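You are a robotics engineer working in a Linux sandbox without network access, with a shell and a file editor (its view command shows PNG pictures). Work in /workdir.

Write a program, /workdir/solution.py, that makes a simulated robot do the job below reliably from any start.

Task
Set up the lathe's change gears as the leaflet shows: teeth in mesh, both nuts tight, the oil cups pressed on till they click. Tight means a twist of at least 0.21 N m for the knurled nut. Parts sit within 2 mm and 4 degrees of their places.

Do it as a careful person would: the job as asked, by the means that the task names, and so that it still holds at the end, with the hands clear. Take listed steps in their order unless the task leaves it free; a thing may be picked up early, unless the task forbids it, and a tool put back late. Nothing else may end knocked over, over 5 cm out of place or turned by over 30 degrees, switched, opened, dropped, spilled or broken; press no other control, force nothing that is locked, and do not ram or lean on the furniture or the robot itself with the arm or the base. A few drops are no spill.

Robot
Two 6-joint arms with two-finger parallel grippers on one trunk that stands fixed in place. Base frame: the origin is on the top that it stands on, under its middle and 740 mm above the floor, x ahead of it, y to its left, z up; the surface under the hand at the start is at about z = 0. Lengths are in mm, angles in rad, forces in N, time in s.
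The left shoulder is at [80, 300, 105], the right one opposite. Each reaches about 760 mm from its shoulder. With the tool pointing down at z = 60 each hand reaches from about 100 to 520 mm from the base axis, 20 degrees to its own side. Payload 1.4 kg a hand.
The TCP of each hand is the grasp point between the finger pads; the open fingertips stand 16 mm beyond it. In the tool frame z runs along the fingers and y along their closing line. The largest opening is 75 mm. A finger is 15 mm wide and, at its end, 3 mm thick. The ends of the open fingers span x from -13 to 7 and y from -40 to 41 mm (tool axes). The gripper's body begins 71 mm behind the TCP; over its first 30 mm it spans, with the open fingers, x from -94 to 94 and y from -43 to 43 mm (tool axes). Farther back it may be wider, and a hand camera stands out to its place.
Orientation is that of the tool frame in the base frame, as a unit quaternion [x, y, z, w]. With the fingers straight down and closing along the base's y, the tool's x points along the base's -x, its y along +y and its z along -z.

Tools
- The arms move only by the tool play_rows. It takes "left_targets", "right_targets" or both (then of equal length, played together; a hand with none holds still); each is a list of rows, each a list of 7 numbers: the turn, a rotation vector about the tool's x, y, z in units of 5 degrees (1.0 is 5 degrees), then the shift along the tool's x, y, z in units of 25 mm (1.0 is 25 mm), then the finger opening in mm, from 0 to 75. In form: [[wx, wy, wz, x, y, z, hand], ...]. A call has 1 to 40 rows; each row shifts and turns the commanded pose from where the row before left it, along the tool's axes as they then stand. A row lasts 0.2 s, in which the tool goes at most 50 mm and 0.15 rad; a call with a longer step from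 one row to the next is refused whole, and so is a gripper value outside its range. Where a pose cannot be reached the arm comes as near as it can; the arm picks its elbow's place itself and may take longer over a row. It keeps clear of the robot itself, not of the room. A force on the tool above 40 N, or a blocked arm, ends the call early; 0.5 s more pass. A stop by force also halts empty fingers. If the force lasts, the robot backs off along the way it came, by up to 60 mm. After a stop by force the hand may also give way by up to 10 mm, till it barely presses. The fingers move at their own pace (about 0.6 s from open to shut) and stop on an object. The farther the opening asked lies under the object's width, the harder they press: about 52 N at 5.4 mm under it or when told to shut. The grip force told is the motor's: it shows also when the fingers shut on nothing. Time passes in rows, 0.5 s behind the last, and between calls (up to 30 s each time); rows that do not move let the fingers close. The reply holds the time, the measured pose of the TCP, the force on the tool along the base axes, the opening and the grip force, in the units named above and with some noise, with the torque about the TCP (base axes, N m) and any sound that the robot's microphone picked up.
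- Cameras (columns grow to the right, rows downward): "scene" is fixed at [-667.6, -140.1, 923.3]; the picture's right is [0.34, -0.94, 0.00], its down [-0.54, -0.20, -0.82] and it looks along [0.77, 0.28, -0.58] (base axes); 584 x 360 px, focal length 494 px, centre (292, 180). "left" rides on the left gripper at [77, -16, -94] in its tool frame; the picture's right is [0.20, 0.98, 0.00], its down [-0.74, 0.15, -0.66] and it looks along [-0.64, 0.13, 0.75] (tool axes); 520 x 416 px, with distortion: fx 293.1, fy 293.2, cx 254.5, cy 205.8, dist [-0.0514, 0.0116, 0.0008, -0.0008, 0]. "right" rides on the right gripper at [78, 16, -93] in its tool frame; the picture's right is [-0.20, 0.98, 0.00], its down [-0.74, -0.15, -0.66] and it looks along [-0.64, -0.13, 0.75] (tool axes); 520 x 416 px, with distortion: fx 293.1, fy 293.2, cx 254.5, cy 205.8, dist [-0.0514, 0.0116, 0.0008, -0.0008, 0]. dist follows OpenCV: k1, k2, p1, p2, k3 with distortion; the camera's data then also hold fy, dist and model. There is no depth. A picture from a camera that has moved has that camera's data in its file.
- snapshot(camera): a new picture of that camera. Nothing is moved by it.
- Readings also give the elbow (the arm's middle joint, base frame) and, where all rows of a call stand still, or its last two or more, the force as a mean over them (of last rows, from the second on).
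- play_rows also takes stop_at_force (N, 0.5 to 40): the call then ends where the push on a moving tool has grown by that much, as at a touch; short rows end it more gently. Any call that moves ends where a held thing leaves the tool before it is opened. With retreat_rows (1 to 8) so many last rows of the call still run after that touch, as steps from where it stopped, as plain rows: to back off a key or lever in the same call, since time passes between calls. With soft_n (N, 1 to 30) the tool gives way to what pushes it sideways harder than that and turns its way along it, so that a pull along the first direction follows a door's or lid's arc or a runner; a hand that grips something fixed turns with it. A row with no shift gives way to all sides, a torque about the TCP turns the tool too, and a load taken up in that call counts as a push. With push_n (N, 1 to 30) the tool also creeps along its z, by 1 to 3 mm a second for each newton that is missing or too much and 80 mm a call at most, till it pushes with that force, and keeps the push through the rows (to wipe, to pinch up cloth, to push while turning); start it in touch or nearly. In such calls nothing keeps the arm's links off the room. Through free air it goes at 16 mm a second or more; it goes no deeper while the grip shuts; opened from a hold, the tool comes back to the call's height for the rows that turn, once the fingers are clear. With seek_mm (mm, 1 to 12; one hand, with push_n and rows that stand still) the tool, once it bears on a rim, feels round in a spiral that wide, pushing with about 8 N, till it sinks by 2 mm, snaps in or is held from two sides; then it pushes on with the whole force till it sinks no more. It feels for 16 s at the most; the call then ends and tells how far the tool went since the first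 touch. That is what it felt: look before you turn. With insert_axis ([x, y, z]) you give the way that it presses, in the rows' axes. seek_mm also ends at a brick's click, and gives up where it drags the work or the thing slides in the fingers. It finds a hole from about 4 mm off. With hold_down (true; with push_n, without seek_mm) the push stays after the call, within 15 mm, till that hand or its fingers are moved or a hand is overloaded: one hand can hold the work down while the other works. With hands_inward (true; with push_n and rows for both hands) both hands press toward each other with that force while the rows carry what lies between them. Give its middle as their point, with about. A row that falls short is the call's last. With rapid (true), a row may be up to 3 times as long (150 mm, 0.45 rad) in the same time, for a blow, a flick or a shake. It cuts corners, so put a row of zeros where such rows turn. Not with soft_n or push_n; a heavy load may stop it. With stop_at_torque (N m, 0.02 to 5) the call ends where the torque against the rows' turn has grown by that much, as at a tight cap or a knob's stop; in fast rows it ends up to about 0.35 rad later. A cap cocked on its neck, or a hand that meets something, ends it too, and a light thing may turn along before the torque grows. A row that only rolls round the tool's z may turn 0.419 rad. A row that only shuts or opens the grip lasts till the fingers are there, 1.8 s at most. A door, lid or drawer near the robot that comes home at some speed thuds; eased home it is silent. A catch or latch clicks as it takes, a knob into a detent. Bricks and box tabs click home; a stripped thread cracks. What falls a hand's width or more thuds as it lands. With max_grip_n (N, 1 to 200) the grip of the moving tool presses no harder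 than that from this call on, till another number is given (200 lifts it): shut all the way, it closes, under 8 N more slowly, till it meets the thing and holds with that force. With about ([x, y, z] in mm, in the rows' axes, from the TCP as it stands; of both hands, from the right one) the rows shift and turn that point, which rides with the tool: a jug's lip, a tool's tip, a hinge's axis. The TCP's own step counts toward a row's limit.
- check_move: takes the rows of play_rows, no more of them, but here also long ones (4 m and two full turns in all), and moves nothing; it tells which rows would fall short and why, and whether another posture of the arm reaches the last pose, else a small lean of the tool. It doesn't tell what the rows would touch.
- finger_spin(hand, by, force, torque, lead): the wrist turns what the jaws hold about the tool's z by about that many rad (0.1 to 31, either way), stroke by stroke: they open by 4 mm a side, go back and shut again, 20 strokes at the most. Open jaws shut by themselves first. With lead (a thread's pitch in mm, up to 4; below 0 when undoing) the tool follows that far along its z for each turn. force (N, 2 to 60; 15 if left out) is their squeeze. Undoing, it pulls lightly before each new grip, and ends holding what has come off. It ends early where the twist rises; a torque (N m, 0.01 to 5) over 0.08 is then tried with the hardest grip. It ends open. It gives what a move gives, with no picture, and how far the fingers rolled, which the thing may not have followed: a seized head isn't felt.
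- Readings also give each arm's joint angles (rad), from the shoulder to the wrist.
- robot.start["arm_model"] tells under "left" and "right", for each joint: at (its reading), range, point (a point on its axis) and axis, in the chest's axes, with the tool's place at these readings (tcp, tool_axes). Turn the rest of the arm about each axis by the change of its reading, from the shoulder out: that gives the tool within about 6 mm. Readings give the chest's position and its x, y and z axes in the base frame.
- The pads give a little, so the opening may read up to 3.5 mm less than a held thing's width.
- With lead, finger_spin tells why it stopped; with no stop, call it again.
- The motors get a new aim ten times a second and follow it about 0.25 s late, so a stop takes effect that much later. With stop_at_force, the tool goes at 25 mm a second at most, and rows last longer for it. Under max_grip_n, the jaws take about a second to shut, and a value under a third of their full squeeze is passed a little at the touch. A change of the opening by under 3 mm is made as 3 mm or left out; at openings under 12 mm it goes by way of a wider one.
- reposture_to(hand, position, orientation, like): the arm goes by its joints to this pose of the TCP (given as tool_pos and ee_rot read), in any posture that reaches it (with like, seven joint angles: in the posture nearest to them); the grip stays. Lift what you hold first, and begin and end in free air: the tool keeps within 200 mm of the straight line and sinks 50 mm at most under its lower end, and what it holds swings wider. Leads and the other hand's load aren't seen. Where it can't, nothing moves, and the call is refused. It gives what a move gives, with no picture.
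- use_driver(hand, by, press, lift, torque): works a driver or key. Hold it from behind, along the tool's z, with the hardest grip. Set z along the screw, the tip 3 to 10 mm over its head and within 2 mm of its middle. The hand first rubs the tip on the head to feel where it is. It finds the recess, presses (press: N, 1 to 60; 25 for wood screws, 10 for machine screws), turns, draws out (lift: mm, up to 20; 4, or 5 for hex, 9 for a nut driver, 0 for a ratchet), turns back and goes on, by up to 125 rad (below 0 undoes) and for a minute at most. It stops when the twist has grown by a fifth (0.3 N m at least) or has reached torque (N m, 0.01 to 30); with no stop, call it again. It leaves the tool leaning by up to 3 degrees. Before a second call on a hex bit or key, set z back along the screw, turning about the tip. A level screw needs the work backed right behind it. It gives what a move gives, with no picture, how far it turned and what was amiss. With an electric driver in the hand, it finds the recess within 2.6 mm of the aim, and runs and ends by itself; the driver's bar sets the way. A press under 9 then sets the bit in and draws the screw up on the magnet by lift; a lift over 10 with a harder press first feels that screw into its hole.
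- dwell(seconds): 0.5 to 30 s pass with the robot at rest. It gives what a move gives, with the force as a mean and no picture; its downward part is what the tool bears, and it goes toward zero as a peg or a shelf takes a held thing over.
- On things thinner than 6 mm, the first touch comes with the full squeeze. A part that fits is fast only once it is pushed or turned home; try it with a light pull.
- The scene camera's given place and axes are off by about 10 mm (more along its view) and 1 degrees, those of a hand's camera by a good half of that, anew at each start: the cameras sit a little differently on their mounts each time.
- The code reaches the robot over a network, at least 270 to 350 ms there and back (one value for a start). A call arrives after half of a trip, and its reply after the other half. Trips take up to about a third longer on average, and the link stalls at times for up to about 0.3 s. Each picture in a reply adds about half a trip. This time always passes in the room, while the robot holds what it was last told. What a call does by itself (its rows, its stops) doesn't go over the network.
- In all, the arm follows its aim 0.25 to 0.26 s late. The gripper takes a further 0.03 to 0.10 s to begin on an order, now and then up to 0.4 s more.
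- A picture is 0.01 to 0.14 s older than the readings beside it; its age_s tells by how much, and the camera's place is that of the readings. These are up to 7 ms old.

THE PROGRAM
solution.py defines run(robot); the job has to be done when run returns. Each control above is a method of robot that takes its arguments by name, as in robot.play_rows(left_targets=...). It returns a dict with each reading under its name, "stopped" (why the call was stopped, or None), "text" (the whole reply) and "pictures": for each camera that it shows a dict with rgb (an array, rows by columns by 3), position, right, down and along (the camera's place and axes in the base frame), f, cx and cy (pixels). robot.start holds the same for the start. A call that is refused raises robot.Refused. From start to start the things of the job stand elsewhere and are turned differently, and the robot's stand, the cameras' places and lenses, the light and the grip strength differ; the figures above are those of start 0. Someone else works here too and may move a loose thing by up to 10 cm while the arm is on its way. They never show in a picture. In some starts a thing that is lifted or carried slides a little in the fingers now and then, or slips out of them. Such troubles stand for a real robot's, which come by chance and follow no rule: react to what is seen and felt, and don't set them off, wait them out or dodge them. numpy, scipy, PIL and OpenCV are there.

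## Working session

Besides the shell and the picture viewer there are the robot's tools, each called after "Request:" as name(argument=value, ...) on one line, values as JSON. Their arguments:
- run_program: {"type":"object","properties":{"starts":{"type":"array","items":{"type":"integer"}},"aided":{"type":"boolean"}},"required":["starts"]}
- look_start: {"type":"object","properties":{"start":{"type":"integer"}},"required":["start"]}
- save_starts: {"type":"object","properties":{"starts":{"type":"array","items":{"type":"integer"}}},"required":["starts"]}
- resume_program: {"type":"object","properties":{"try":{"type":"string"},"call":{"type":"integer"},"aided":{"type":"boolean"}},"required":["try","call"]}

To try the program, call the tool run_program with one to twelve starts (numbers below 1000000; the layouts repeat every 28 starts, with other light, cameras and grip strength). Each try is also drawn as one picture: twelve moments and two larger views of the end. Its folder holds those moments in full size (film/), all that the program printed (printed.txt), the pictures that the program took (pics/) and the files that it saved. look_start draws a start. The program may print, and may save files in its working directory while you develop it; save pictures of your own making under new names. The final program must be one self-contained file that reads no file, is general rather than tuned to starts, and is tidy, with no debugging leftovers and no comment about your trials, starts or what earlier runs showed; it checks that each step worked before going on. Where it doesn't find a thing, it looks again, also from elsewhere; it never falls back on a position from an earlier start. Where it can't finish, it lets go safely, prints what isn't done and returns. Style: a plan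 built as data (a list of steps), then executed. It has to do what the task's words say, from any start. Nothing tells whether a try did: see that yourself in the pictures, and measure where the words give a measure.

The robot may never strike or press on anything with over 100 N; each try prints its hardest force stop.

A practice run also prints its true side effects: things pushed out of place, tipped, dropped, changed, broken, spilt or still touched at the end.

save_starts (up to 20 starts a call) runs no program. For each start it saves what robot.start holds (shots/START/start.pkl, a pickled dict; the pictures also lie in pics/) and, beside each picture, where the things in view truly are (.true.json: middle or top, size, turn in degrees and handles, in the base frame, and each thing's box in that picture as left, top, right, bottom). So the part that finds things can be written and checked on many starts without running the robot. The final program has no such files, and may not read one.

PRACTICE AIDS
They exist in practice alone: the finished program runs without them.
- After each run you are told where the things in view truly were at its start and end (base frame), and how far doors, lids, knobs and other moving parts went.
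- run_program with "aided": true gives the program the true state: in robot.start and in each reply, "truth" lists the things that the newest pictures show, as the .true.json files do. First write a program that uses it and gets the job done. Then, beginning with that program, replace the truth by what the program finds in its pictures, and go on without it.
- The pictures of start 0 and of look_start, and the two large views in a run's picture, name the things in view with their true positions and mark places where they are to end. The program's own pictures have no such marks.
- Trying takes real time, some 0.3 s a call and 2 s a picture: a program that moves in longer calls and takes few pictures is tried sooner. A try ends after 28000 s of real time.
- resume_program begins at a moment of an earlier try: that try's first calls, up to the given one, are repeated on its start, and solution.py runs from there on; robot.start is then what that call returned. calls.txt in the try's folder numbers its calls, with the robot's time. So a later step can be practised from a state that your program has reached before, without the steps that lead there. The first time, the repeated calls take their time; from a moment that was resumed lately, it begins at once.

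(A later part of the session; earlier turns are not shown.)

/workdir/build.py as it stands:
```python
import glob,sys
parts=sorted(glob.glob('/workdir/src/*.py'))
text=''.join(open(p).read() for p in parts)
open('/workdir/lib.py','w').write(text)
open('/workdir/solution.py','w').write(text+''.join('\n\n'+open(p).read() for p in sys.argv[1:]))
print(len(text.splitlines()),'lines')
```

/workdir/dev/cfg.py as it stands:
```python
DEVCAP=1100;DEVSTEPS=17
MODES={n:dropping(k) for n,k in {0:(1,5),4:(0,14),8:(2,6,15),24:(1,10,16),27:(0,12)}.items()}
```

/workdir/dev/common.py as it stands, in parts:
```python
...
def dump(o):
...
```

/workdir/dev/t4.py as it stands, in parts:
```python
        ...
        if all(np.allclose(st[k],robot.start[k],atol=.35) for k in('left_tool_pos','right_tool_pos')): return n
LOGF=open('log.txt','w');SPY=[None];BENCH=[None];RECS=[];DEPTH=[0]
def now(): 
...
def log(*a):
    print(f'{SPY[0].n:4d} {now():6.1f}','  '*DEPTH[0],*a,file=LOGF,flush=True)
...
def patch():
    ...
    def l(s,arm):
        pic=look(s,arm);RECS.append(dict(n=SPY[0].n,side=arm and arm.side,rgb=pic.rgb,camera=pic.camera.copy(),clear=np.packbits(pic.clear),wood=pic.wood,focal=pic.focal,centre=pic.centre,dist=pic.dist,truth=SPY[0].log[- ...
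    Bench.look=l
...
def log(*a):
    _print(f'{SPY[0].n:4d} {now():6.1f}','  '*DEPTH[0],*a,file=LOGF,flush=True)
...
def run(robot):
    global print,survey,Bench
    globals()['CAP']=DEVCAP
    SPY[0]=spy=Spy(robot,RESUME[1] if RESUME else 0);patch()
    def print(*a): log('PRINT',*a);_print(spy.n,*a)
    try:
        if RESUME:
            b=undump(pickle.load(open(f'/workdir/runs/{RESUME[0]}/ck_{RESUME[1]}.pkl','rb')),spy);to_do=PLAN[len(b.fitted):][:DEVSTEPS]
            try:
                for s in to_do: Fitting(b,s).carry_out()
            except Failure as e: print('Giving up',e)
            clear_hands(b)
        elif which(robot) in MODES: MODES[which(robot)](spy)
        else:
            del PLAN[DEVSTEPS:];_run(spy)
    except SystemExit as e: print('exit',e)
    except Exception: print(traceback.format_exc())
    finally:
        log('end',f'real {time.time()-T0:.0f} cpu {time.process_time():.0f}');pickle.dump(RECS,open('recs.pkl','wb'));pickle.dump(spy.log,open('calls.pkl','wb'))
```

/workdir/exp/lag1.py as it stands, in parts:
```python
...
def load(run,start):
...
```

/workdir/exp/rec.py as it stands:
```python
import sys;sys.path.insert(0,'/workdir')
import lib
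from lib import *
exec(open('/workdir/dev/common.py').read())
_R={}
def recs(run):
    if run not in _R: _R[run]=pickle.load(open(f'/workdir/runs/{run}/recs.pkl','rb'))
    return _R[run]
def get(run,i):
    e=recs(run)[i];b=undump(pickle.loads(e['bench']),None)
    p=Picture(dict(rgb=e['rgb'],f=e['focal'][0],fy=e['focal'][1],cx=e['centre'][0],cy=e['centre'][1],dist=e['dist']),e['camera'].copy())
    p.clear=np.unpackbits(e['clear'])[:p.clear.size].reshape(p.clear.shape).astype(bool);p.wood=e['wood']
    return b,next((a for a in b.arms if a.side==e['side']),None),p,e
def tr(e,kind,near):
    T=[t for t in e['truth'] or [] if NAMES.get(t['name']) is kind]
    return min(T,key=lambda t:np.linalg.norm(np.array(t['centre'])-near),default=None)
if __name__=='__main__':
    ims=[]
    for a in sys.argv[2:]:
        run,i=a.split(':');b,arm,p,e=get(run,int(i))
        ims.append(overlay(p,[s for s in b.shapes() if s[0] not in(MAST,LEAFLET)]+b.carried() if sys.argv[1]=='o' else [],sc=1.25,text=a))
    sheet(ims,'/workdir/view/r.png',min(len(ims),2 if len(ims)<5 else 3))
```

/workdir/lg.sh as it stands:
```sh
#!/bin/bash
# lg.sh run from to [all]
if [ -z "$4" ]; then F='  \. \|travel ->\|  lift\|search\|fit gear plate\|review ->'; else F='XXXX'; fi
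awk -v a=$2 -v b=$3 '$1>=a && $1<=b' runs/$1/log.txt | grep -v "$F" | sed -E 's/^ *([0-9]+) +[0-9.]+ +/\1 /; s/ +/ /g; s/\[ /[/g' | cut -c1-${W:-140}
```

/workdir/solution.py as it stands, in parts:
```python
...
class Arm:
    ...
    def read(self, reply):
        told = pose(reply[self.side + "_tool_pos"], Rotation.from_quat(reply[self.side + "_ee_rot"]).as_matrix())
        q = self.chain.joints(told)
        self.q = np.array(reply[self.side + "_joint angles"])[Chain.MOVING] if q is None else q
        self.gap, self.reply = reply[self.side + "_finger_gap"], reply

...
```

```bash
cd /workdir && ls -la runs/046_start1{,0,5}/recs.pkl runs/047_start0/recs.pkl && python - <<'E'
import pickle
R=pickle.load(open('/workdir/runs/047_start0/recs.pkl','rb'));print(len(R),[len(R[i]['bench'])//1000 for i in(0,20,60,-1)])
E
python - <<'E'
t=open('/workdir/dev/t4.py').read()
t=t.replace("RECS.append(dict(n=SPY[0].n","RECS.append(0);pickle.dump(dict(n=SPY[0].n").replace("bench=pickle.dumps(dump(s))));log('look'","bench=pickle.dumps(dump(s))),RECF);RECF.flush();log('look'")
t=t.replace("pickle.dump(RECS,open('recs.pkl','wb'));","").replace("LOGF=open('log.txt','w');","LOGF=open('log.txt','w');RECF=open('recs.pkl','wb');")
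open('/workdir/dev/t4.py','w').write(t)
t=open('/workdir/exp/rec.py').read()
t=t.replace("    if run not in _R: _R[run]=pickle.load(open(f'/workdir/runs/{run}/recs.pkl','rb'))","""    if run not in _R:
        f=open(f'/workdir/runs/{run}/recs.pkl','rb');L=[]
        while f.peek(1): x=pickle.load(f);L+=x if isinstance(x,list) else [x]
        _R[run]=L""")
open('/workdir/exp/rec.py','w').write(t)
E
python build.py dev/common.py dev/t4.py dev/drop.py dev/cfg.py; python -c "
import ast;ast.parse(open('/workdir/solution.py').read())"; grep -n "RECF" solution.py | cut -c1-80
```

```text
-rw-r--r-- 1 agent agent  74055664 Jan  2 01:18 runs/046_start1/recs.pkl
-rw-r--r-- 1 agent agent 209547089 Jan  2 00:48 runs/046_start10/recs.pkl
-rw-r--r-- 1 agent agent  75053956 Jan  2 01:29 runs/046_start15/recs.pkl
-rw-r--r-- 1 agent agent 274635131 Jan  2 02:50 runs/047_start0/recs.pkl
126 [46, 498, 1424, 3126]
2327 lines
2394:LOGF=open('log.txt','w');RECF=open('recs.pkl','wb');SPY=[None];BENCH=[None]
2436:        pic=look(s,arm);RECS.append(0);pickle.dump(dict(n=SPY[0].n,side=arm
```

Request:
run_program(starts=[0,4,8,24,27,9,13,16,17,20,22,26], aided=true)

```text
start 0: the program ran to its end; ended at 1298 s after 592 calls; force stops 0; side effects: none; picture: runs/048_start0/film.png
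truly, at the start (base frame, mm): gear plate middle [372.0, 169.0, 53.0], turned -139.0 degrees; flanged bushing middle [396.0, 496.0, 26.0], turned 142.0 degrees; flanged bushing middle [504.0, 295.0, 26.0], turned -13.0 degrees; small steel gear middle [564.0, 524.0, 12.0], turned 2.0 degrees; large iron gear middle [183.0, 79.0, 14.0], turned -131.0 degrees; small brass gear middle [540.0, 370.0, 12.0], turned -89.0 degrees; large fiber gear middle [603.0, 272.0, 12.0], turned 40.0 degrees; spacer middle [267.0, 21.0, 12.0], turned -115.0 degrees; spacer middle [371.0, -162.0, 12.0], turned -135.0 degrees; tie bar middle [479.0, 115.0, 19.0], turned -135.0 degrees; thick washer middle [386.0, 35.0, 17.0], turned -138.0 degrees; thick washer middle [344.0, -11.0, 17.0], turned -146.0 degrees; knurled nut middle [252.0, 247.0, 7.0], turned 160.0 degrees; knurled nut middle [352.0, -98.0, 7.0], turned -96.0 degrees; oil cup middle [124.0, 187.0, 9.0], turned 123.0 degrees; oil cup middle [339.0, 336.0, 9.0], turned -6.0 degrees
truly, at the end (base frame, mm): gear plate middle [373.0, 169.0, 53.0], turned -139.0 degrees; small steel gear middle [427.0, 215.0, 33.0], turned -33.0 degrees; large iron gear middle [379.0, 173.0, 35.0], turned -88.0 degrees; small brass gear middle [379.0, 174.0, 57.0], turned -93.0 degrees; large fiber gear middle [331.0, 132.0, 57.0], turned 8.0 degrees; spacer middle [426.0, 215.0, 57.0], turned -90.0 degrees; tie bar middle [378.0, 174.0, 74.0], turned -140.0 degrees; thick washer middle [330.0, 133.0, 80.0], turned -112.0 degrees; thick washer middle [426.0, 214.0, 80.0], turned -95.0 degrees; knurled nut middle [331.0, 133.0, 89.0], turned -178.0 degrees; knurled nut middle [426.0, 215.0, 89.0], turned -128.0 degrees; oil cup middle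 [331.0, 133.0, 106.0], turned 119.0 degrees; oil cup middle [378.0, 174.0, 92.0], turned -125.0 degrees; oil cup middle [426.0, 215.0, 106.0], turned -25.0 degrees; gear grease tin middle [269.0, -410.0, 43.0], turned -135.0 degrees
56 Trouble with the bushing: forced drop.
179 Trouble with the spacer: forced drop.
219 Trouble with the spacer: the spacer sticks 31 mm above its seat.
269 Trouble with the spacer: stopped in row 8 (left hand): the held thing left the tool; the commanded pose is now the measured one.
592 All done.

start 4: the program ran to its end; ended at 1391 s after 631 calls; force stops 0; side effects: none; picture: runs/048_start4/film.png
truly, at the start (base frame, mm): gear plate middle [299.0, 173.0, 53.0], turned -137.0 degrees; flanged bushing middle [150.0, 190.0, 26.0], turned 26.0 degrees; flanged bushing middle [460.0, 477.0, 26.0], turned 80.0 degrees; flanged bushing middle [333.0, 372.0, 26.0], turned -146.0 degrees; small steel gear middle [400.0, 314.0, 12.0], turned -114.0 degrees; large iron gear middle [188.0, 22.0, 14.0], turned -137.0 degrees; small brass gear middle [539.0, 509.0, 12.0], turned 122.0 degrees; large fiber gear middle [535.0, 211.0, 12.0], turned 141.0 degrees; spacer middle [183.0, -115.0, 12.0], turned -103.0 degrees; spacer middle [-6.0, -105.0, 12.0], turned -102.0 degrees; tie bar middle [409.0, 115.0, 19.0], turned -135.0 degrees; thick washer middle [320.0, 26.0, 17.0], turned -135.0 degrees; thick washer middle [270.0, -8.0, 17.0], turned -134.0 degrees; knurled nut middle [188.0, 235.0, 7.0], turned 15.0 degrees; knurled nut middle [77.0, 140.0, 7.0], turned -38.0 degrees; oil cup middle [310.0, 323.0, 9.0], turned -109.0 degrees
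truly, at the end (base frame, mm): gear plate middle [300.0, 173.0, 53.0], turned -137.0 degrees; small steel gear middle [351.0, 221.0, 33.0], turned -154.0 degrees; large iron gear middle [306.0, 178.0, 35.0], turned -81.0 degrees; small brass gear middle [305.0, 178.0, 57.0], turned 101.0 degrees; large fiber gear middle [260.0, 135.0, 57.0], turned 111.0 degrees; spacer middle [351.0, 221.0, 57.0], turned -82.0 degrees; tie bar middle [305.0, 178.0, 74.0], turned -137.0 degrees; thick washer middle [351.0, 221.0, 80.0], turned -88.0 degrees; thick washer middle [258.0, 135.0, 80.0], turned -68.0 degrees; knurled nut middle [351.0, 221.0, 89.0], turned 16.0 degrees; knurled nut middle [259.0, 135.0, 89.0], turned 1.0 degrees; oil cup middle [259.0, 135.0, 106.0], turned -170.0 degrees; oil cup middle [351.0, 221.0, 106.0], turned 27.0 degrees; oil cup middle [305.0, 178.0, 92.0], turned -84.0 degrees; gear grease tin middle [198.0, -410.0, 43.0], turned -135.0 degrees; leaflet middle [503.0, -70.0, 133.0], turned -139.0 degrees
37 Trouble with the bushing: forced drop.
544 Trouble with the oil cup: forced drop.
631 All done.

start 8: the program ran to its end; ended at 1320 s after 575 calls; force stops 0; side effects: none; picture: runs/048_start8/film.png
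truly, at the start (base frame, mm): gear plate middle [382.0, 164.0, 53.0], turned -134.0 degrees; flanged bushing middle [506.0, 252.0, 26.0], turned -23.0 degrees; flanged bushing middle [468.0, 408.0, 26.0], turned -30.0 degrees; flanged bushing middle [607.0, 451.0, 26.0], turned 45.0 degrees; small steel gear middle [595.0, 242.0, 12.0], turned -143.0 degrees; large iron gear middle [252.0, 285.0, 14.0], turned 15.0 degrees; small brass gear middle [529.0, 316.0, 12.0], turned -155.0 degrees; large fiber gear middle [350.0, 419.0, 12.0], turned -52.0 degrees; spacer middle [287.0, -136.0, 12.0], turned 63.0 degrees; spacer middle [279.0, 50.0, 12.0], turned 41.0 degrees; tie bar middle [478.0, 116.0, 19.0], turned -130.0 degrees; thick washer middle [391.0, 26.0, 17.0], turned -135.0 degrees; thick washer middle [347.0, -14.0, 17.0], turned -129.0 degrees; knurled nut middle [126.0, 34.0, 7.0], turned -140.0 degrees; knurled nut middle [184.0, 74.0, 7.0], turned -37.0 degrees; oil cup middle [172.0, 140.0, 9.0], turned -28.0 degrees
truly, at the end (base frame, mm): gear plate middle [382.0, 165.0, 53.0], turned -134.0 degrees; small steel gear middle [432.0, 216.0, 33.0], turned -107.0 degrees; large iron gear middle [387.0, 170.0, 35.0], turned -38.0 degrees; small brass gear middle [387.0, 170.0, 57.0], turned 137.0 degrees; large fiber gear middle [343.0, 125.0, 57.0], turned -103.0 degrees; spacer middle [431.0, 215.0, 57.0], turned 165.0 degrees; tie bar middle [387.0, 170.0, 74.0], turned -134.0 degrees; thick washer middle [343.0, 125.0, 80.0], turned -76.0 degrees; thick washer middle [431.0, 216.0, 80.0], turned -61.0 degrees; knurled nut middle [344.0, 125.0, 89.0], turned -145.0 degrees; knurled nut middle [431.0, 215.0, 89.0], turned -54.0 degrees;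 oil cup middle [387.0, 170.0, 92.0], turned -11.0 degrees; oil cup middle [344.0, 125.0, 106.0], turned 40.0 degrees; oil cup middle [431.0, 215.0, 106.0], turned -42.0 degrees; gear grease tin middle [269.0, -410.0, 43.0], turned -135.0 degrees
83 Trouble with the bushing: forced drop.
227 Trouble with the spacer: the left hand cannot reach [465. 373. 141.].
505 Trouble with the oil cup: forced drop.
575 All done.

start 24: the program ran to its end; ended at 1468 s after 644 calls; force stops 0; side effects: none; picture: runs/048_start24/film.png
truly, at the start (base frame, mm): gear plate middle [340.0, 168.0, 53.0], turned -140.0 degrees; flanged bushing middle [560.0, 339.0, 26.0], turned 34.0 degrees; flanged bushing middle [498.0, 233.0, 26.0], turned -80.0 degrees; flanged bushing middle [329.0, 472.0, 26.0], turned -123.0 degrees; small steel gear middle [425.0, 536.0, 12.0], turned 98.0 degrees; large iron gear middle [260.0, -206.0, 14.0], turned -151.0 degrees; small brass gear middle [456.0, 386.0, 12.0], turned -177.0 degrees; large fiber gear middle [631.0, 426.0, 12.0], turned -144.0 degrees; spacer middle [256.0, -41.0, 12.0], turned 113.0 degrees; spacer middle [242.0, 248.0, 12.0], turned 2.0 degrees; tie bar middle [479.0, 115.0, 19.0], turned -135.0 degrees; thick washer middle [389.0, 28.0, 17.0], turned -129.0 degrees; thick washer middle [356.0, -21.0, 17.0], turned -130.0 degrees; knurled nut middle [148.0, 121.0, 7.0], turned 65.0 degrees; knurled nut middle [220.0, 55.0, 7.0], turned 173.0 degrees; oil cup middle [198.0, 306.0, 9.0], turned 116.0 degrees
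truly, at the end (base frame, mm): gear plate middle [341.0, 168.0, 53.0], turned -140.0 degrees; small steel gear middle [395.0, 213.0, 33.0], turned 81.0 degrees; large iron gear middle [347.0, 172.0, 35.0], turned -74.0 degrees; small brass gear middle [347.0, 173.0, 57.0], turned 101.0 degrees; large fiber gear middle [298.0, 132.0, 57.0], turned 172.0 degrees; spacer middle [395.0, 212.0, 57.0], turned 18.0 degrees; tie bar middle [347.0, 172.0, 74.0], turned -140.0 degrees; thick washer middle [298.0, 132.0, 79.0], turned -124.0 degrees; thick washer middle [395.0, 213.0, 79.0], turned -82.0 degrees; knurled nut middle [298.0, 132.0, 88.0], turned -16.0 degrees; knurled nut middle [395.0, 213.0, 88.0], turned 144.0 degrees; oil cup middle [298.0, 132.0, 106.0], turned -168.0 degrees; oil cup middle [395.0, 213.0, 106.0], turned -119.0 degrees; oil cup middle [347.0, 172.0, 92.0], turned -128.0 degrees; gear grease tin middle [269.0, -410.0, 43.0], turned -135.0 degrees; leaflet middle [575.0, -73.0, 133.0], turned -131.0 degrees
57 Trouble with the bushing: forced drop.
336 Trouble with the washer: forced drop.
606 Trouble with the oil cup: forced drop.
644 All done.

start 27: the program ran to its end; ended at 871 s after 398 calls; force stops 0; side effects: none; picture: runs/048_start27/film.png
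truly, at the start (base frame, mm): gear plate middle [379.0, 174.0, 53.0], turned -137.0 degrees; flanged bushing middle [345.0, 465.0, 26.0], turned 66.0 degrees; flanged bushing middle [441.0, 497.0, 26.0], turned -171.0 degrees; flanged bushing middle [673.0, 390.0, 26.0], turned -43.0 degrees; small steel gear middle [257.0, 279.0, 12.0], turned 150.0 degrees; large iron gear middle [244.0, -30.0, 14.0], turned 28.0 degrees; small brass gear middle [233.0, 365.0, 12.0], turned -91.0 degrees; large fiber gear middle [560.0, 266.0, 12.0], turned 82.0 degrees; spacer middle [144.0, 39.0, 12.0], turned -119.0 degrees; spacer middle [193.0, 104.0, 12.0], turned 91.0 degrees; tie bar middle [478.0, 109.0, 19.0], turned -132.0 degrees; thick washer middle [351.0, -14.0, 17.0], turned -135.0 degrees; knurled nut middle [313.0, 346.0, 7.0], turned 67.0 degrees; knurled nut middle [171.0, 173.0, 7.0], turned 45.0 degrees; oil cup middle [360.0, 312.0, 9.0], turned 85.0 degrees; oil cup middle [609.0, 438.0, 9.0], turned 106.0 degrees
truly, at the end (base frame, mm): gear plate middle [379.0, 174.0, 53.0], turned -137.0 degrees; small steel gear middle [431.0, 221.0, 33.0], turned 90.0 degrees; large iron gear middle [384.0, 178.0, 35.0], turned 96.0 degrees; small brass gear middle [384.0, 178.0, 57.0], turned -79.0 degrees; large fiber gear middle [338.0, 136.0, 57.0], turned 57.0 degrees; spacer middle [431.0, 221.0, 57.0], turned -99.0 degrees; tie bar middle [384.0, 179.0, 74.0], turned -137.0 degrees; thick washer middle [430.0, 222.0, 80.0], turned -68.0 degrees; thick washer middle [338.0, 135.0, 80.0], turned -102.0 degrees; knurled nut middle [450.0, 455.0, 7.0], turned 178.0 degrees; knurled nut middle [430.0, 222.0, 89.0], turned 109.0 degrees; oil cup middle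 [360.0, 312.0, 9.0], turned 85.0 degrees; oil cup middle [609.0, 438.0, 9.0], turned 106.0 degrees; oil cup middle [322.0, 246.0, 9.0], turned -156.0 degrees; gear grease tin middle [269.0, -410.0, 43.0], turned -135.0 degrees
31 Trouble with the bushing: the left hand cannot reach [428. 447. 158.].
331 Trouble with the knurled nut: forced drop.
394 Trouble with the knurled nut: there is no clear way to the part.
396 Trouble with the knurled nut: there is no clear way to the part.
396 Trouble with the knurled nut: there is no clear way to the part.
396 Trouble with the knurled nut: there is no clear way to the part.
396 Trouble with the knurled nut: there is no clear way to the part.
396 Trouble with the knurled nut: there is no clear way to the part.
396 Trouble with the knurled nut: there is no clear way to the part.
396 Trouble with the knurled nut: there is no clear way to the part.
396 Giving up: the knurled nut could not be fitted on stud C.
398 Not done: knurled nut on C, oil cup on A, oil cup on B, oil cup on C

start 9: the program ran to its end; ended at 1318 s after 609 calls; force stops 0; side effects: none; picture: runs/048_start9/film.png
truly, at the start (base frame, mm): gear plate middle [402.0, -187.0, 53.0], turned -44.0 degrees; flanged bushing middle [165.0, -75.0, 26.0], turned -136.0 degrees; flanged bushing middle [168.0, 2.0, 26.0], turned 84.0 degrees; flanged bushing middle [88.0, 38.0, 26.0], turned -131.0 degrees; small steel gear middle [362.0, -333.0, 12.0], turned -122.0 degrees; large iron gear middle [558.0, -309.0, 14.0], turned -42.0 degrees; small brass gear middle [236.0, -31.0, 12.0], turned 17.0 degrees; large fiber gear middle [323.0, 59.0, 12.0], turned -51.0 degrees; spacer middle [588.0, -403.0, 12.0], turned 130.0 degrees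; spacer middle [441.0, -406.0, 12.0], turned -107.0 degrees; tie bar middle [451.0, -97.0, 19.0], turned -43.0 degrees; thick washer middle [541.0, -175.0, 17.0], turned -45.0 degrees; thick washer middle [580.0, -215.0, 17.0], turned -45.0 degrees; knurled nut middle [522.0, -424.0, 7.0], turned 151.0 degrees; knurled nut middle [600.0, -548.0, 7.0], turned 58.0 degrees; oil cup middle [320.0, -396.0, 9.0], turned -37.0 degrees
truly, at the end (base frame, mm): gear plate middle [402.0, -187.0, 53.0], turned -44.0 degrees; flanged bushing middle [351.0, -138.0, 44.0], turned 58.0 degrees; flanged bushing middle [397.0, -181.0, 44.0], turned -95.0 degrees; small steel gear middle [351.0, -138.0, 33.0], turned -85.0 degrees; large iron gear middle [397.0, -182.0, 35.0], turned -21.0 degrees; small brass gear middle [397.0, -181.0, 57.0], turned -19.0 degrees; large fiber gear middle [443.0, -225.0, 57.0], turned -77.0 degrees; spacer middle [351.0, -138.0, 57.0], turned -62.0 degrees; tie bar middle [451.0, -97.0, 19.0], turned -43.0 degrees; thick washer middle [541.0, -175.0, 17.0], turned -45.0 degrees; thick washer middle [580.0, -215.0, 17.0], turned -45.0 degrees; knurled nut middle [522.0, -424.0, 7.0], turned 151.0 degrees; oil cup middle [320.0, -396.0, 9.0], turned -37.0 degrees; oil cup middle [94.0, -87.0, 9.0], turned 127.0 degrees; oil cup middle [201.0, -235.0, 9.0], turned -118.0 degrees; gear blanks carton middle [269.0, 410.0, 50.0], turned -40.0 degrees
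271 Trouble with the tie bar: the part could not be seen well from close by.
315 Trouble with the tie bar: the part could not be seen well from close by.
367 Trouble with the tie bar: the part could not be seen well from close by.
413 Trouble with the tie bar: the part could not be seen well from close by.
451 Trouble with the tie bar: the part could not be seen well from close by.
509 Trouble with the tie bar: the part could not be seen well from close by.
555 Trouble with the tie bar: the part could not be seen well from close by.
605 Trouble with the tie bar: the part could not be seen well from close by.
607 Giving up: the tie bar could not be fitted on stud B.
609 Not done: tie bar on B, washer on A, washer on C, knurled nut on A, knurled nut on C, oil cup on A, oil cup on B, oil cup on C

start 13: the program ran to its end; ended at 1506 s after 697 calls; force stops 0; side effects: none; picture: runs/048_start13/film.png
truly, at the start (base frame, mm): gear plate middle [336.0, -126.0, 53.0], turned -47.0 degrees; flanged bushing middle [26.0, 101.0, 26.0], turned -80.0 degrees; flanged bushing middle [214.0, -197.0, 26.0], turned 121.0 degrees; flanged bushing middle [154.0, 183.0, 26.0], turned -26.0 degrees; small steel gear middle [186.0, -128.0, 12.0], turned -131.0 degrees; large iron gear middle [567.0, -246.0, 14.0], turned 31.0 degrees; small brass gear middle [101.0, -87.0, 12.0], turned 61.0 degrees; large fiber gear middle [191.0, 18.0, 12.0], turned -63.0 degrees; spacer middle [447.0, -234.0, 12.0], turned -126.0 degrees; spacer middle [485.0, -416.0, 12.0], turned -11.0 degrees; tie bar middle [380.0, -16.0, 19.0], turned -45.0 degrees; thick washer middle [469.0, -104.0, 17.0], turned -45.0 degrees; thick washer middle [506.0, -152.0, 17.0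], turned -48.0 degrees; knurled nut middle [236.0, -299.0, 7.0], turned 18.0 degrees; oil cup middle [97.0, 75.0, 9.0], turned -180.0 degrees; oil cup middle [433.0, -329.0, 9.0], turned 66.0 degrees
truly, at the end (base frame, mm): gear plate middle [336.0, -126.0, 53.0], turned -47.0 degrees; flanged bushing middle [375.0, -166.0, 44.0], turned -82.0 degrees; flanged bushing middle [288.0, -75.0, 44.0], turned 124.0 degrees; flanged bushing middle [332.0, -121.0, 44.0], turned -36.0 degrees; small steel gear middle [288.0, -75.0, 33.0], turned -166.0 degrees; large iron gear middle [332.0, -120.0, 35.0], turned 79.0 degrees; small brass gear middle [332.0, -121.0, 57.0], turned 84.0 degrees; large fiber gear middle [375.0, -167.0, 57.0], turned -109.0 degrees; spacer middle [288.0, -75.0, 57.0], turned 26.0 degrees; tie bar middle [380.0, -16.0, 19.0], turned -45.0 degrees; thick washer middle [469.0, -104.0, 17.0], turned -45.0 degrees; thick washer middle [506.0, -152.0, 17.0], turned -48.0 degrees; knurled nut middle [288.0, -353.0, 7.0], turned 1.0 degrees; knurled nut middle [236.0, -299.0, 7.0], turned 18.0 degrees; oil cup middle [97.0, 75.0, 9.0], turned -180.0 degrees; oil cup middle [433.0, -329.0, 9.0], turned 66.0 degrees
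55 Trouble with the bushing: the fingers did not get down round the bushing.
421 Trouble with the tie bar: the part could not be seen well from close by.
463 Trouble with the tie bar: the part could not be seen well from close by.
505 Trouble with the tie bar: the part could not be seen well from close by.
541 Trouble with the tie bar: the part could not be seen well from close by.
577 Trouble with the tie bar: the part could not be seen well from close by.
615 Trouble with the tie bar: the part could not be seen well from close by.
657 Trouble with the tie bar: the part could not be seen well from close by.
693 Trouble with the tie bar: the part could not be seen well from close by.
695 Giving up: the tie bar could not be fitted on stud B.
697 Not done: tie bar on B, washer on A, washer on C, knurled nut on A, knurled nut on C, oil cup on A, oil cup on B, oil cup on C

start 16: the program ran to its end; ended at 913 s after 385 calls; force stops 0; side effects: none; picture: runs/048_start16/film.png
truly, at the start (base frame, mm): gear plate middle [255.0, 38.0, 53.0], turned -131.0 degrees; flanged bushing middle [362.0, 223.0, 26.0], turned -173.0 degrees; flanged bushing middle [265.0, 378.0, 26.0], turned 170.0 degrees; flanged bushing middle [549.0, 238.0, 26.0], turned 81.0 degrees; small steel gear middle [287.0, 278.0, 12.0], turned 116.0 degrees; large iron gear middle [-40.0, -158.0, 14.0], turned 27.0 degrees; small brass gear middle [509.0, 287.0, 12.0], turned 116.0 degrees; large fiber gear middle [459.0, 143.0, 12.0], turned 138.0 degrees; spacer middle [13.0, -85.0, 12.0], turned -155.0 degrees; spacer middle [89.0, -123.0, 12.0], turned 101.0 degrees; tie bar middle [331.0, -24.0, 19.0], turned -138.0 degrees; thick washer middle [252.0, -122.0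, 17.0], turned -135.0 degrees; thick washer middle [205.0, -150.0, 17.0], turned -135.0 degrees; knurled nut middle [104.0, 30.0, 7.0], turned 66.0 degrees; knurled nut middle [121.0, 153.0, 7.0], turned -132.0 degrees; oil cup middle [47.0, 88.0, 9.0], turned 114.0 degrees
truly, at the end (base frame, mm): gear plate middle [256.0, 38.0, 53.0], turned -131.0 degrees; small steel gear middle [302.0, 92.0, 33.0], turned 129.0 degrees; large iron gear middle [260.0, 45.0, 35.0], turned 25.0 degrees; small brass gear middle [260.0, 45.0, 57.0], turned 20.0 degrees; large fiber gear middle [219.0, -4.0, 57.0], turned 97.0 degrees; spacer middle [302.0, 92.0, 57.0], turned -172.0 degrees; tie bar middle [260.0, 44.0, 74.0], turned -131.0 degrees; thick washer middle [219.0, -4.0, 80.0], turned -178.0 degrees; knurled nut middle [104.0, 30.0, 7.0], turned 66.0 degrees; knurled nut middle [301.0, 92.0, 89.0], turned -72.0 degrees; oil cup middle [47.0, 88.0, 9.0], turned 114.0 degrees; oil cup middle [96.0, 87.0, 9.0], turned 47.0 degrees; gear grease tin middle [127.0, -552.0, 43.0], turned -135.0 degrees; leaflet middle [490.0, -137.0, 133.0], turned -129.0 degrees
377 Trouble with the knurled nut: there is no clear way to the part.
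379 Trouble with the knurled nut: there is no clear way to the part.
381 Trouble with the knurled nut: there is no clear way to the part.
383 Trouble with the knurled nut: there is no clear way to the part.
383 Trouble with the knurled nut: there is no clear way to the part.
383 Trouble with the knurled nut: there is no clear way to the part.
383 Trouble with the knurled nut: there is no clear way to the part.
383 Trouble with the knurled nut: there is no clear way to the part.
383 Giving up: the knurled nut could not be fitted on stud C.
385 Not done: knurled nut on C, oil cup on A, oil cup on B, oil cup on C

start 17: the program ran to its end; ended at 1307 s after 556 calls; force stops 0; side effects: none; picture: runs/048_start17/film.png
truly, at the start (base frame, mm): gear plate middle [239.0, 104.0, 53.0], turned -135.0 degrees; flanged bushing middle [298.0, 281.0, 26.0], turned 160.0 degrees; flanged bushing middle [195.0, 243.0, 26.0], turned 42.0 degrees; flanged bushing middle [567.0, 181.0, 26.0], turned -99.0 degrees; small steel gear middle [311.0, 409.0, 12.0], turned -85.0 degrees; large iron gear middle [-89.0, -109.0, 14.0], turned -91.0 degrees; small brass gear middle [507.0, 348.0, 12.0], turned -141.0 degrees; large fiber gear middle [418.0, 227.0, 12.0], turned -19.0 degrees; spacer middle [112.0, -104.0, 12.0], turned 78.0 degrees; spacer middle [56.0, 60.0, 12.0], turned -29.0 degrees; tie bar middle [337.0, 39.0, 19.0], turned -130.0 degrees; thick washer middle [250.0, -45.0, 17.0], turned -135.0 degrees; knurled nut middle [139.0, -7.0, 7.0], turned 159.0 degrees; knurled nut middle [96.0, 102.0, 7.0], turned 168.0 degrees; oil cup middle [17.0, 171.0, 9.0], turned 105.0 degrees; oil cup middle [446.0, 100.0, 9.0], turned 59.0 degrees
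truly, at the end (base frame, mm): gear plate middle [239.0, 104.0, 53.0], turned -135.0 degrees; flanged bushing middle [288.0, 154.0, 44.0], turned 133.0 degrees; flanged bushing middle [244.0, 110.0, 44.0], turned -16.0 degrees; flanged bushing middle [199.0, 65.0, 44.0], turned -146.0 degrees; small steel gear middle [289.0, 154.0, 33.0], turned -143.0 degrees; large iron gear middle [244.0, 110.0, 35.0], turned -131.0 degrees; large fiber gear middle [418.0, 227.0, 12.0], turned -19.0 degrees; spacer middle [200.0, 65.0, 33.0], turned 101.0 degrees; spacer middle [56.0, 60.0, 12.0], turned -29.0 degrees; tie bar middle [337.0, 39.0, 19.0], turned -130.0 degrees; thick washer middle [250.0, -45.0, 17.0], turned -135.0 degrees; knurled nut middle [139.0, -7.0, 7.0], turned 159.0 degrees; knurled nut middle [96.0, 102.0, 7.0], turned 168.0 degrees; oil cup middle [17.0, 171.0, 9.0], turned 105.0 degrees; oil cup middle [446.0, 100.0, 9.0], turned 59.0 degrees; oil cup middle [138.0, 204.0, 9.0], turned 29.0 degrees
190 Trouble with the iron gear: no iron gear was found.
217 Trouble with the iron gear: the fingers did not get down round the iron gear.
228 Trouble with the iron gear: the fingers did not get down round the iron gear.
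314 Trouble with the spacer: the part could not be seen well from close by.
348 Trouble with the spacer: the part could not be seen well from close by.
382 Trouble with the spacer: the part could not be seen well from close by.
416 Trouble with the spacer: the part could not be seen well from close by.
450 Trouble with the spacer: the part could not be seen well from close by.
484 Trouble with the spacer: the part could not be seen well from close by.
518 Trouble with the spacer: the part could not be seen well from close by.
552 Trouble with the spacer: the part could not be seen well from close by.
554 Giving up: the spacer could not be fitted on stud A.
556 Not done: spacer on A, brass gear on B, fiber gear on C, tie bar on B, washer on A, washer on C, knurled nut on A, knurled nut on C, oil cup on A, oil cup on B, oil cup on C

start 20: the program ran to its end; ended at 1219 s after 539 calls; force stops 0; side effects: none; picture: runs/048_start20/film.png
truly, at the start (base frame, mm): gear plate middle [260.0, 318.0, 53.0], turned 136.0 degrees; flanged bushing middle [429.0, 519.0, 26.0], turned 11.0 degrees; flanged bushing middle [534.0, 376.0, 26.0], turned -36.0 degrees; flanged bushing middle [433.0, 371.0, 26.0], turned -155.0 degrees; small steel gear middle [473.0, 294.0, 12.0], turned -178.0 degrees; large iron gear middle [235.0, 135.0, 14.0], turned 58.0 degrees; small brass gear middle [632.0, 385.0, 12.0], turned 43.0 degrees; large fiber gear middle [592.0, 233.0, 12.0], turned 39.0 degrees; spacer middle [104.0, 25.0, 12.0], turned 171.0 degrees; spacer middle [130.0, -86.0, 12.0], turned 154.0 degrees; tie bar middle [444.0, 79.0, 19.0], turned -135.0 degrees; thick washer middle [315.0, -49.0, 17.0], turned -135.0 degrees; knurled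 nut middle [230.0, -49.0, 7.0], turned 101.0 degrees; knurled nut middle [363.0, 158.0, 7.0], turned 57.0 degrees; oil cup middle [395.0, 342.0, 9.0], turned -136.0 degrees; oil cup middle [146.0, 195.0, 9.0], turned -61.0 degrees
truly, at the end (base frame, mm): gear plate middle [261.0, 318.0, 53.0], turned 136.0 degrees; small steel gear middle [312.0, 269.0, 33.0], turned 171.0 degrees; large iron gear middle [267.0, 312.0, 35.0], turned 106.0 degrees; small brass gear middle [266.0, 312.0, 57.0], turned 104.0 degrees; large fiber gear middle [220.0, 355.0, 57.0], turned 100.0 degrees; spacer middle [312.0, 269.0, 57.0], turned -133.0 degrees; tie bar middle [265.0, 312.0, 74.0], turned 136.0 degrees; thick washer middle [312.0, 269.0, 80.0], turned -98.0 degrees; thick washer middle [220.0, 355.0, 80.0], turned -97.0 degrees; knurled nut middle [312.0, 269.0, 89.0], turned 172.0 degrees; knurled nut middle [220.0, 356.0, 89.0], turned 127.0 degrees; oil cup middle [266.0, 312.0, 92.0], turned -122.0 degrees; oil cup middle [220.0, 356.0, 106.0], turned 59.0 degrees; oil cup middle [312.0, 269.0, 106.0], turned -41.0 degrees; gear grease tin middle [233.0, -445.0, 43.0], turned -135.0 degrees; leaflet middle [573.0, -47.0, 133.0], turned -139.0 degrees
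117 Trouble with the steel gear: the steel gear sticks 30 mm above its seat.
366 Trouble with the knurled nut: the knurled nut slipped out of the fingers.
539 All done.

start 22: the program ran to its end; ended at 1214 s after 543 calls; force stops 0; side effects: none; picture: runs/048_start22/film.png
truly, at the start (base frame, mm): gear plate middle [380.0, 208.0, 53.0], turned -118.0 degrees; flanged bushing middle [484.0, 535.0, 26.0], turned -35.0 degrees; flanged bushing middle [528.0, 372.0, 26.0], turned -6.0 degrees; flanged bushing middle [315.0, 501.0, 26.0], turned 177.0 degrees; small steel gear middle [700.0, 348.0, 12.0], turned -44.0 degrees; large iron gear middle [291.0, -165.0, 14.0], turned 69.0 degrees; small brass gear middle [637.0, 442.0, 12.0], turned 127.0 degrees; large fiber gear middle [598.0, 319.0, 12.0], turned -136.0 degrees; spacer middle [262.0, -45.0, 12.0], turned 54.0 degrees; spacer middle [95.0, -136.0, 12.0], turned -85.0 degrees; tie bar middle [479.0, 115.0, 19.0], turned -135.0 degrees; thick washer middle [393.0, 21.0, 17.0], turned -127.0 degrees; thick washer middle [348.0, -12.0, 17.0], turned -128.0 degrees; knurled nut middle [192.0, 299.0, 7.0], turned -45.0 degrees; knurled nut middle [165.0, 112.0, 7.0], turned -158.0 degrees; oil cup middle [516.0, 479.0, 9.0], turned -18.0 degrees
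truly, at the end (base frame, mm): gear plate middle [381.0, 208.0, 53.0], turned -118.0 degrees; small steel gear middle [415.0, 270.0, 33.0], turned -31.0 degrees; large iron gear middle [385.0, 214.0, 35.0], turned 171.0 degrees; small brass gear middle [384.0, 214.0, 57.0], turned 172.0 degrees; large fiber gear middle [354.0, 159.0, 57.0], turned -159.0 degrees; spacer middle [414.0, 270.0, 57.0], turned 96.0 degrees; tie bar middle [384.0, 215.0, 74.0], turned -118.0 degrees; thick washer middle [414.0, 271.0, 80.0], turned -59.0 degrees; thick washer middle [354.0, 159.0, 80.0], turned -56.0 degrees; knurled nut middle [355.0, 159.0, 90.0], turned -126.0 degrees; knurled nut middle [414.0, 270.0, 89.0], turned -59.0 degrees; oil cup middle [384.0, 215.0, 92.0], turned -54.0 degrees; oil cup middle [355.0, 159.0, 106.0], turned -86.0 degrees; oil cup middle [414.0, 270.0, 106.0], turned 109.0 degrees; gear grease tin middle [269.0, -410.0, 43.0], turned -135.0 degrees
543 All done.

start 26: the program ran to its end; ended at 1961 s after 954 calls; force stops 0; side effects: none; picture: runs/048_start26/film.png
truly, at the start (base frame, mm): gear plate middle [354.0, 155.0, 53.0], turned -139.0 degrees; flanged bushing middle [468.0, 288.0, 26.0], turned -104.0 degrees; flanged bushing middle [522.0, 461.0, 26.0], turned -20.0 degrees; flanged bushing middle [515.0, 530.0, 26.0], turned -109.0 degrees; small steel gear middle [426.0, 354.0, 12.0], turned 132.0 degrees; large iron gear middle [223.0, 3.0, 14.0], turned -148.0 degrees; small brass gear middle [544.0, 379.0, 12.0], turned 51.0 degrees; large fiber gear middle [704.0, 298.0, 12.0], turned 18.0 degrees; spacer middle [140.0, 97.0, 12.0], turned 160.0 degrees; spacer middle [289.0, -81.0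, 12.0], turned 169.0 degrees; tie bar middle [479.0, 115.0, 19.0], turned -135.0 degrees; thick washer middle [391.0, 26.0, 17.0], turned -135.0 degrees; thick washer middle [351.0, -14.0, 17.0], turned -135.0 degrees; knurled nut middle [230.0, -152.0, 7.0], turned 49.0 degrees; oil cup middle [349.0, 416.0, 9.0], turned -69.0 degrees; oil cup middle [140.0, 239.0, 9.0], turned 130.0 degrees
truly, at the end (base frame, mm): gear plate middle [354.0, 155.0, 53.0], turned -139.0 degrees; small steel gear middle [408.0, 201.0, 33.0], turned 87.0 degrees; large iron gear middle [360.0, 159.0, 35.0], turned -97.0 degrees; small brass gear middle [360.0, 159.0, 57.0], turned 87.0 degrees; large fiber gear middle [312.0, 119.0, 57.0], turned -13.0 degrees; spacer middle [408.0, 201.0, 57.0], turned -167.0 degrees; tie bar middle [360.0, 160.0, 74.0], turned -140.0 degrees; thick washer middle [407.0, 201.0, 80.0], turned -78.0 degrees; thick washer middle [312.0, 119.0, 80.0], turned -75.0 degrees; knurled nut middle [408.0, 201.0, 89.0], turned 90.0 degrees; knurled nut middle [230.0, -152.0, 7.0], turned 49.0 degrees; oil cup middle [349.0, 416.0, 9.0], turned -69.0 degrees; oil cup middle [140.0, 239.0, 9.0], turned 130.0 degrees; oil cup middle [85.0, 119.0, 9.0], turned -82.0 degrees; leaflet middle [590.0, -47.0, 133.0], turned -139.0 degrees; gear grease tin middle [269.0, -410.0, 43.0], turned -135.0 degrees
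 last):
  File "solution.py", line 1940, in fetch
    arm = pick_up(bench, find, suits)
  File "solution.py", line 1821, in pick_up
    thing, grasp = approach(bench, find, suits, least)
                   ~~~~~~~~^^^^^^^^^^^^^^^^^^^^^^^^^^^
  File "solution.py", line 2413, in g
    try: r=f(*a,**k)
           ~^^^^^^^^
  File "solution.py", line 1776, in approach
    raise Hemmed("there is no clear way to the part")
<run_path>.Hemmed: there is no clear way to the part

During handling of the above exception, another exception occurred:

Traceback (most recent call last):
  File "solution.py", line 2483, in run
    del PLAN[DEVSTEPS:];_run(spy)
                        ~~~~^^^^^
  File "solution.py", line 2322, in run
    Fitting(bench, to_do[0]).carry_out()
    ~~~~~~~~~~~~~~~~~~~~~~~~~~~~~~~~~~^^
  File "solution.py", line 2461, in c
    pickle.dump(dump(f.bench),open(f'ck_{SPY[0].n}.pkl','wb'));log('=====',f.kind.name,f.step.stud,f'real {time.time()-T0:.0f} cpu {time.process_time():.0f}');co(f)
                                                                                                                                                               ~~^^^
  File "solution.py", line 2270, in carry_out
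    fetch(bench, self.kind, self.suits)
    ~~~~~^^^^^^^^^^^^^^^^^^^^^^^^^^^^^^
  File "solution.py", line 2413, in g
    try: r=f(*a,**k)
           ~^^^^^^^^
  File "solution.py", line 1942, in fetch
    if make_room(bench, kind):
       ~~~~~~~~~^^^^^^^^^^^^^
  File "solution.py", line 2413, in g
    try: r=f(*a,**k)
           ~^^^^^^^^
  File "solution.py", line 1930, in make_room
    set_down(bench, pick_up(bench, lambda: [other] * (other.trust > bench.TRUSTED), lambda _: False))
                    ~~~~~~~^^^^^^^^^^^^^^^^^^^^^^^^^^^^^^^^^^^^^^^^^^^^^^^^^^^^^^^^^^^^^^^^^^^^^^^^^
  File "solution.py", line 1821, in pick_up
    thing, grasp = approach(bench, find, suits, least)
                   ~~~~~~~~^^^^^^^^^^^^^^^^^^^^^^^^^^^
  File "solution.py", line 2413, in g
    try: r=f(*a,**k)
           ~^^^^^^^^
  File "solution.py", line 1769, in approach
    for thing, grasp in choices(bench, find(), suits, least):
                                       ~~~~^^
  File "solution.py", line 1930, in <lambda>
    set_down(bench, pick_up(bench, lambda: [other] * (other.trust > bench.TRUSTED), lambda _: False))
                                           ~~~~~~~~^~~~~~~~~~~~~~~~~~~~~~~~~~~~~~~
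TypeError: can't multiply sequence by non-int of type 'numpy.bool'
```

```bash
cd /workdir
f(){ W=170 ./lg.sh $1 $2 $3 a | grep -v '^[0-9]* \. ' | grep -v "travel ->\|gear plate\|search\|lift"; }; f 048_start9 228 250 | head -30; echo; f 048_start13 372 395 | head -24
```

```text
229 look 42
229 review -> wash(581,-210)1.5 wash(539,-176)1.5
231 look 43
231 review -> wash(539,-175)1.5 wash(581,-210)1.5 tie (442,-96)0.2
233 look 44
233 review -> wash(538,-174)1.5
235 look 45
235 review -> tie (447,-92)0.5
237 look 46
237 review -> wash(581,-210)1.5 wash(540,-177)1.5
239 look 47
239 review -> wash(539,-175)1.5 wash(581,-210)1.5 tie (449,-101)0.3
241 look 48
241 review -> wash(539,-175)1.5
243 look 49
243 review -> tie (446,-91)0.4 knur(522,-425)1.5
245 look 50
245 review -> wash(539,-177)1.5 wash(581,-210)1.5
247 look 51
247 review -> wash(540,-176)1.5 wash(581,-210)1.5 tie (447,-99)0.3
249 look 52
249 review -> wash(581,-210)1.5 wash(542,-179)1.5

372 settle -> [-0.7 -0.5 0.7]
375 settle -> [0.6 0.1 1.7]
375 line_up -> None h 75.7 xy [0.4 0.6] lean 0.2 yaw -0.07 push 0.0
375 lower 
376 descend -> [68.7 0. 2.5] h 67.0 xy [-0.5 -0. ] lean 0.1 yaw -0.07 push 0.0
377 descend -> [60. 0. 2.5] h 58.8 xy [0.2 0.1] lean 0.0 yaw -0.07 push 0.0
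378 descend -> [42.8 0. 5. ] h 45.3 xy [-0.7 0.4] lean 0.1 yaw -0.07 push 0.0
378 lower -> None h 45.3 xy [-0.7 0.4] lean 0.1 yaw -0.07 push 0.0
379 descend -> [41.3 6. ] h 45.6 xy [-0.9 0. ] lean 0.1 yaw -0.07 push 6.0
379 let_go 
382 inspect 
383 look 99
383 height_on_stud -> 45.855872647129885
383 inspect -> 45.855872647129885 seat 45.4 err [-1.5 -0.6 0.2]
383 ===== tie bar B real 782 cpu 89
383 fetch 
383 approach 
385 look 100
385 review -> wash(468,-106)1.5 wash(507,-153)1.5 knur(290,-355)1.5 wash(287,-391)0.2
387 look 101
387 review -> tie (382,-19)0.8 wash(507,-153)1.5 wash(469,-106)1.5
389 look 102
389 review -> wash(468,-106)1.5 wash(507,-153)1.5 wash(287,-391)0.5
391 look 103
```

```bash
cd /workdir && python exp/rec.py o 048_start9:42 048_start9:43 048_start13:100 048_start13:101
```

```text
(no output)
```

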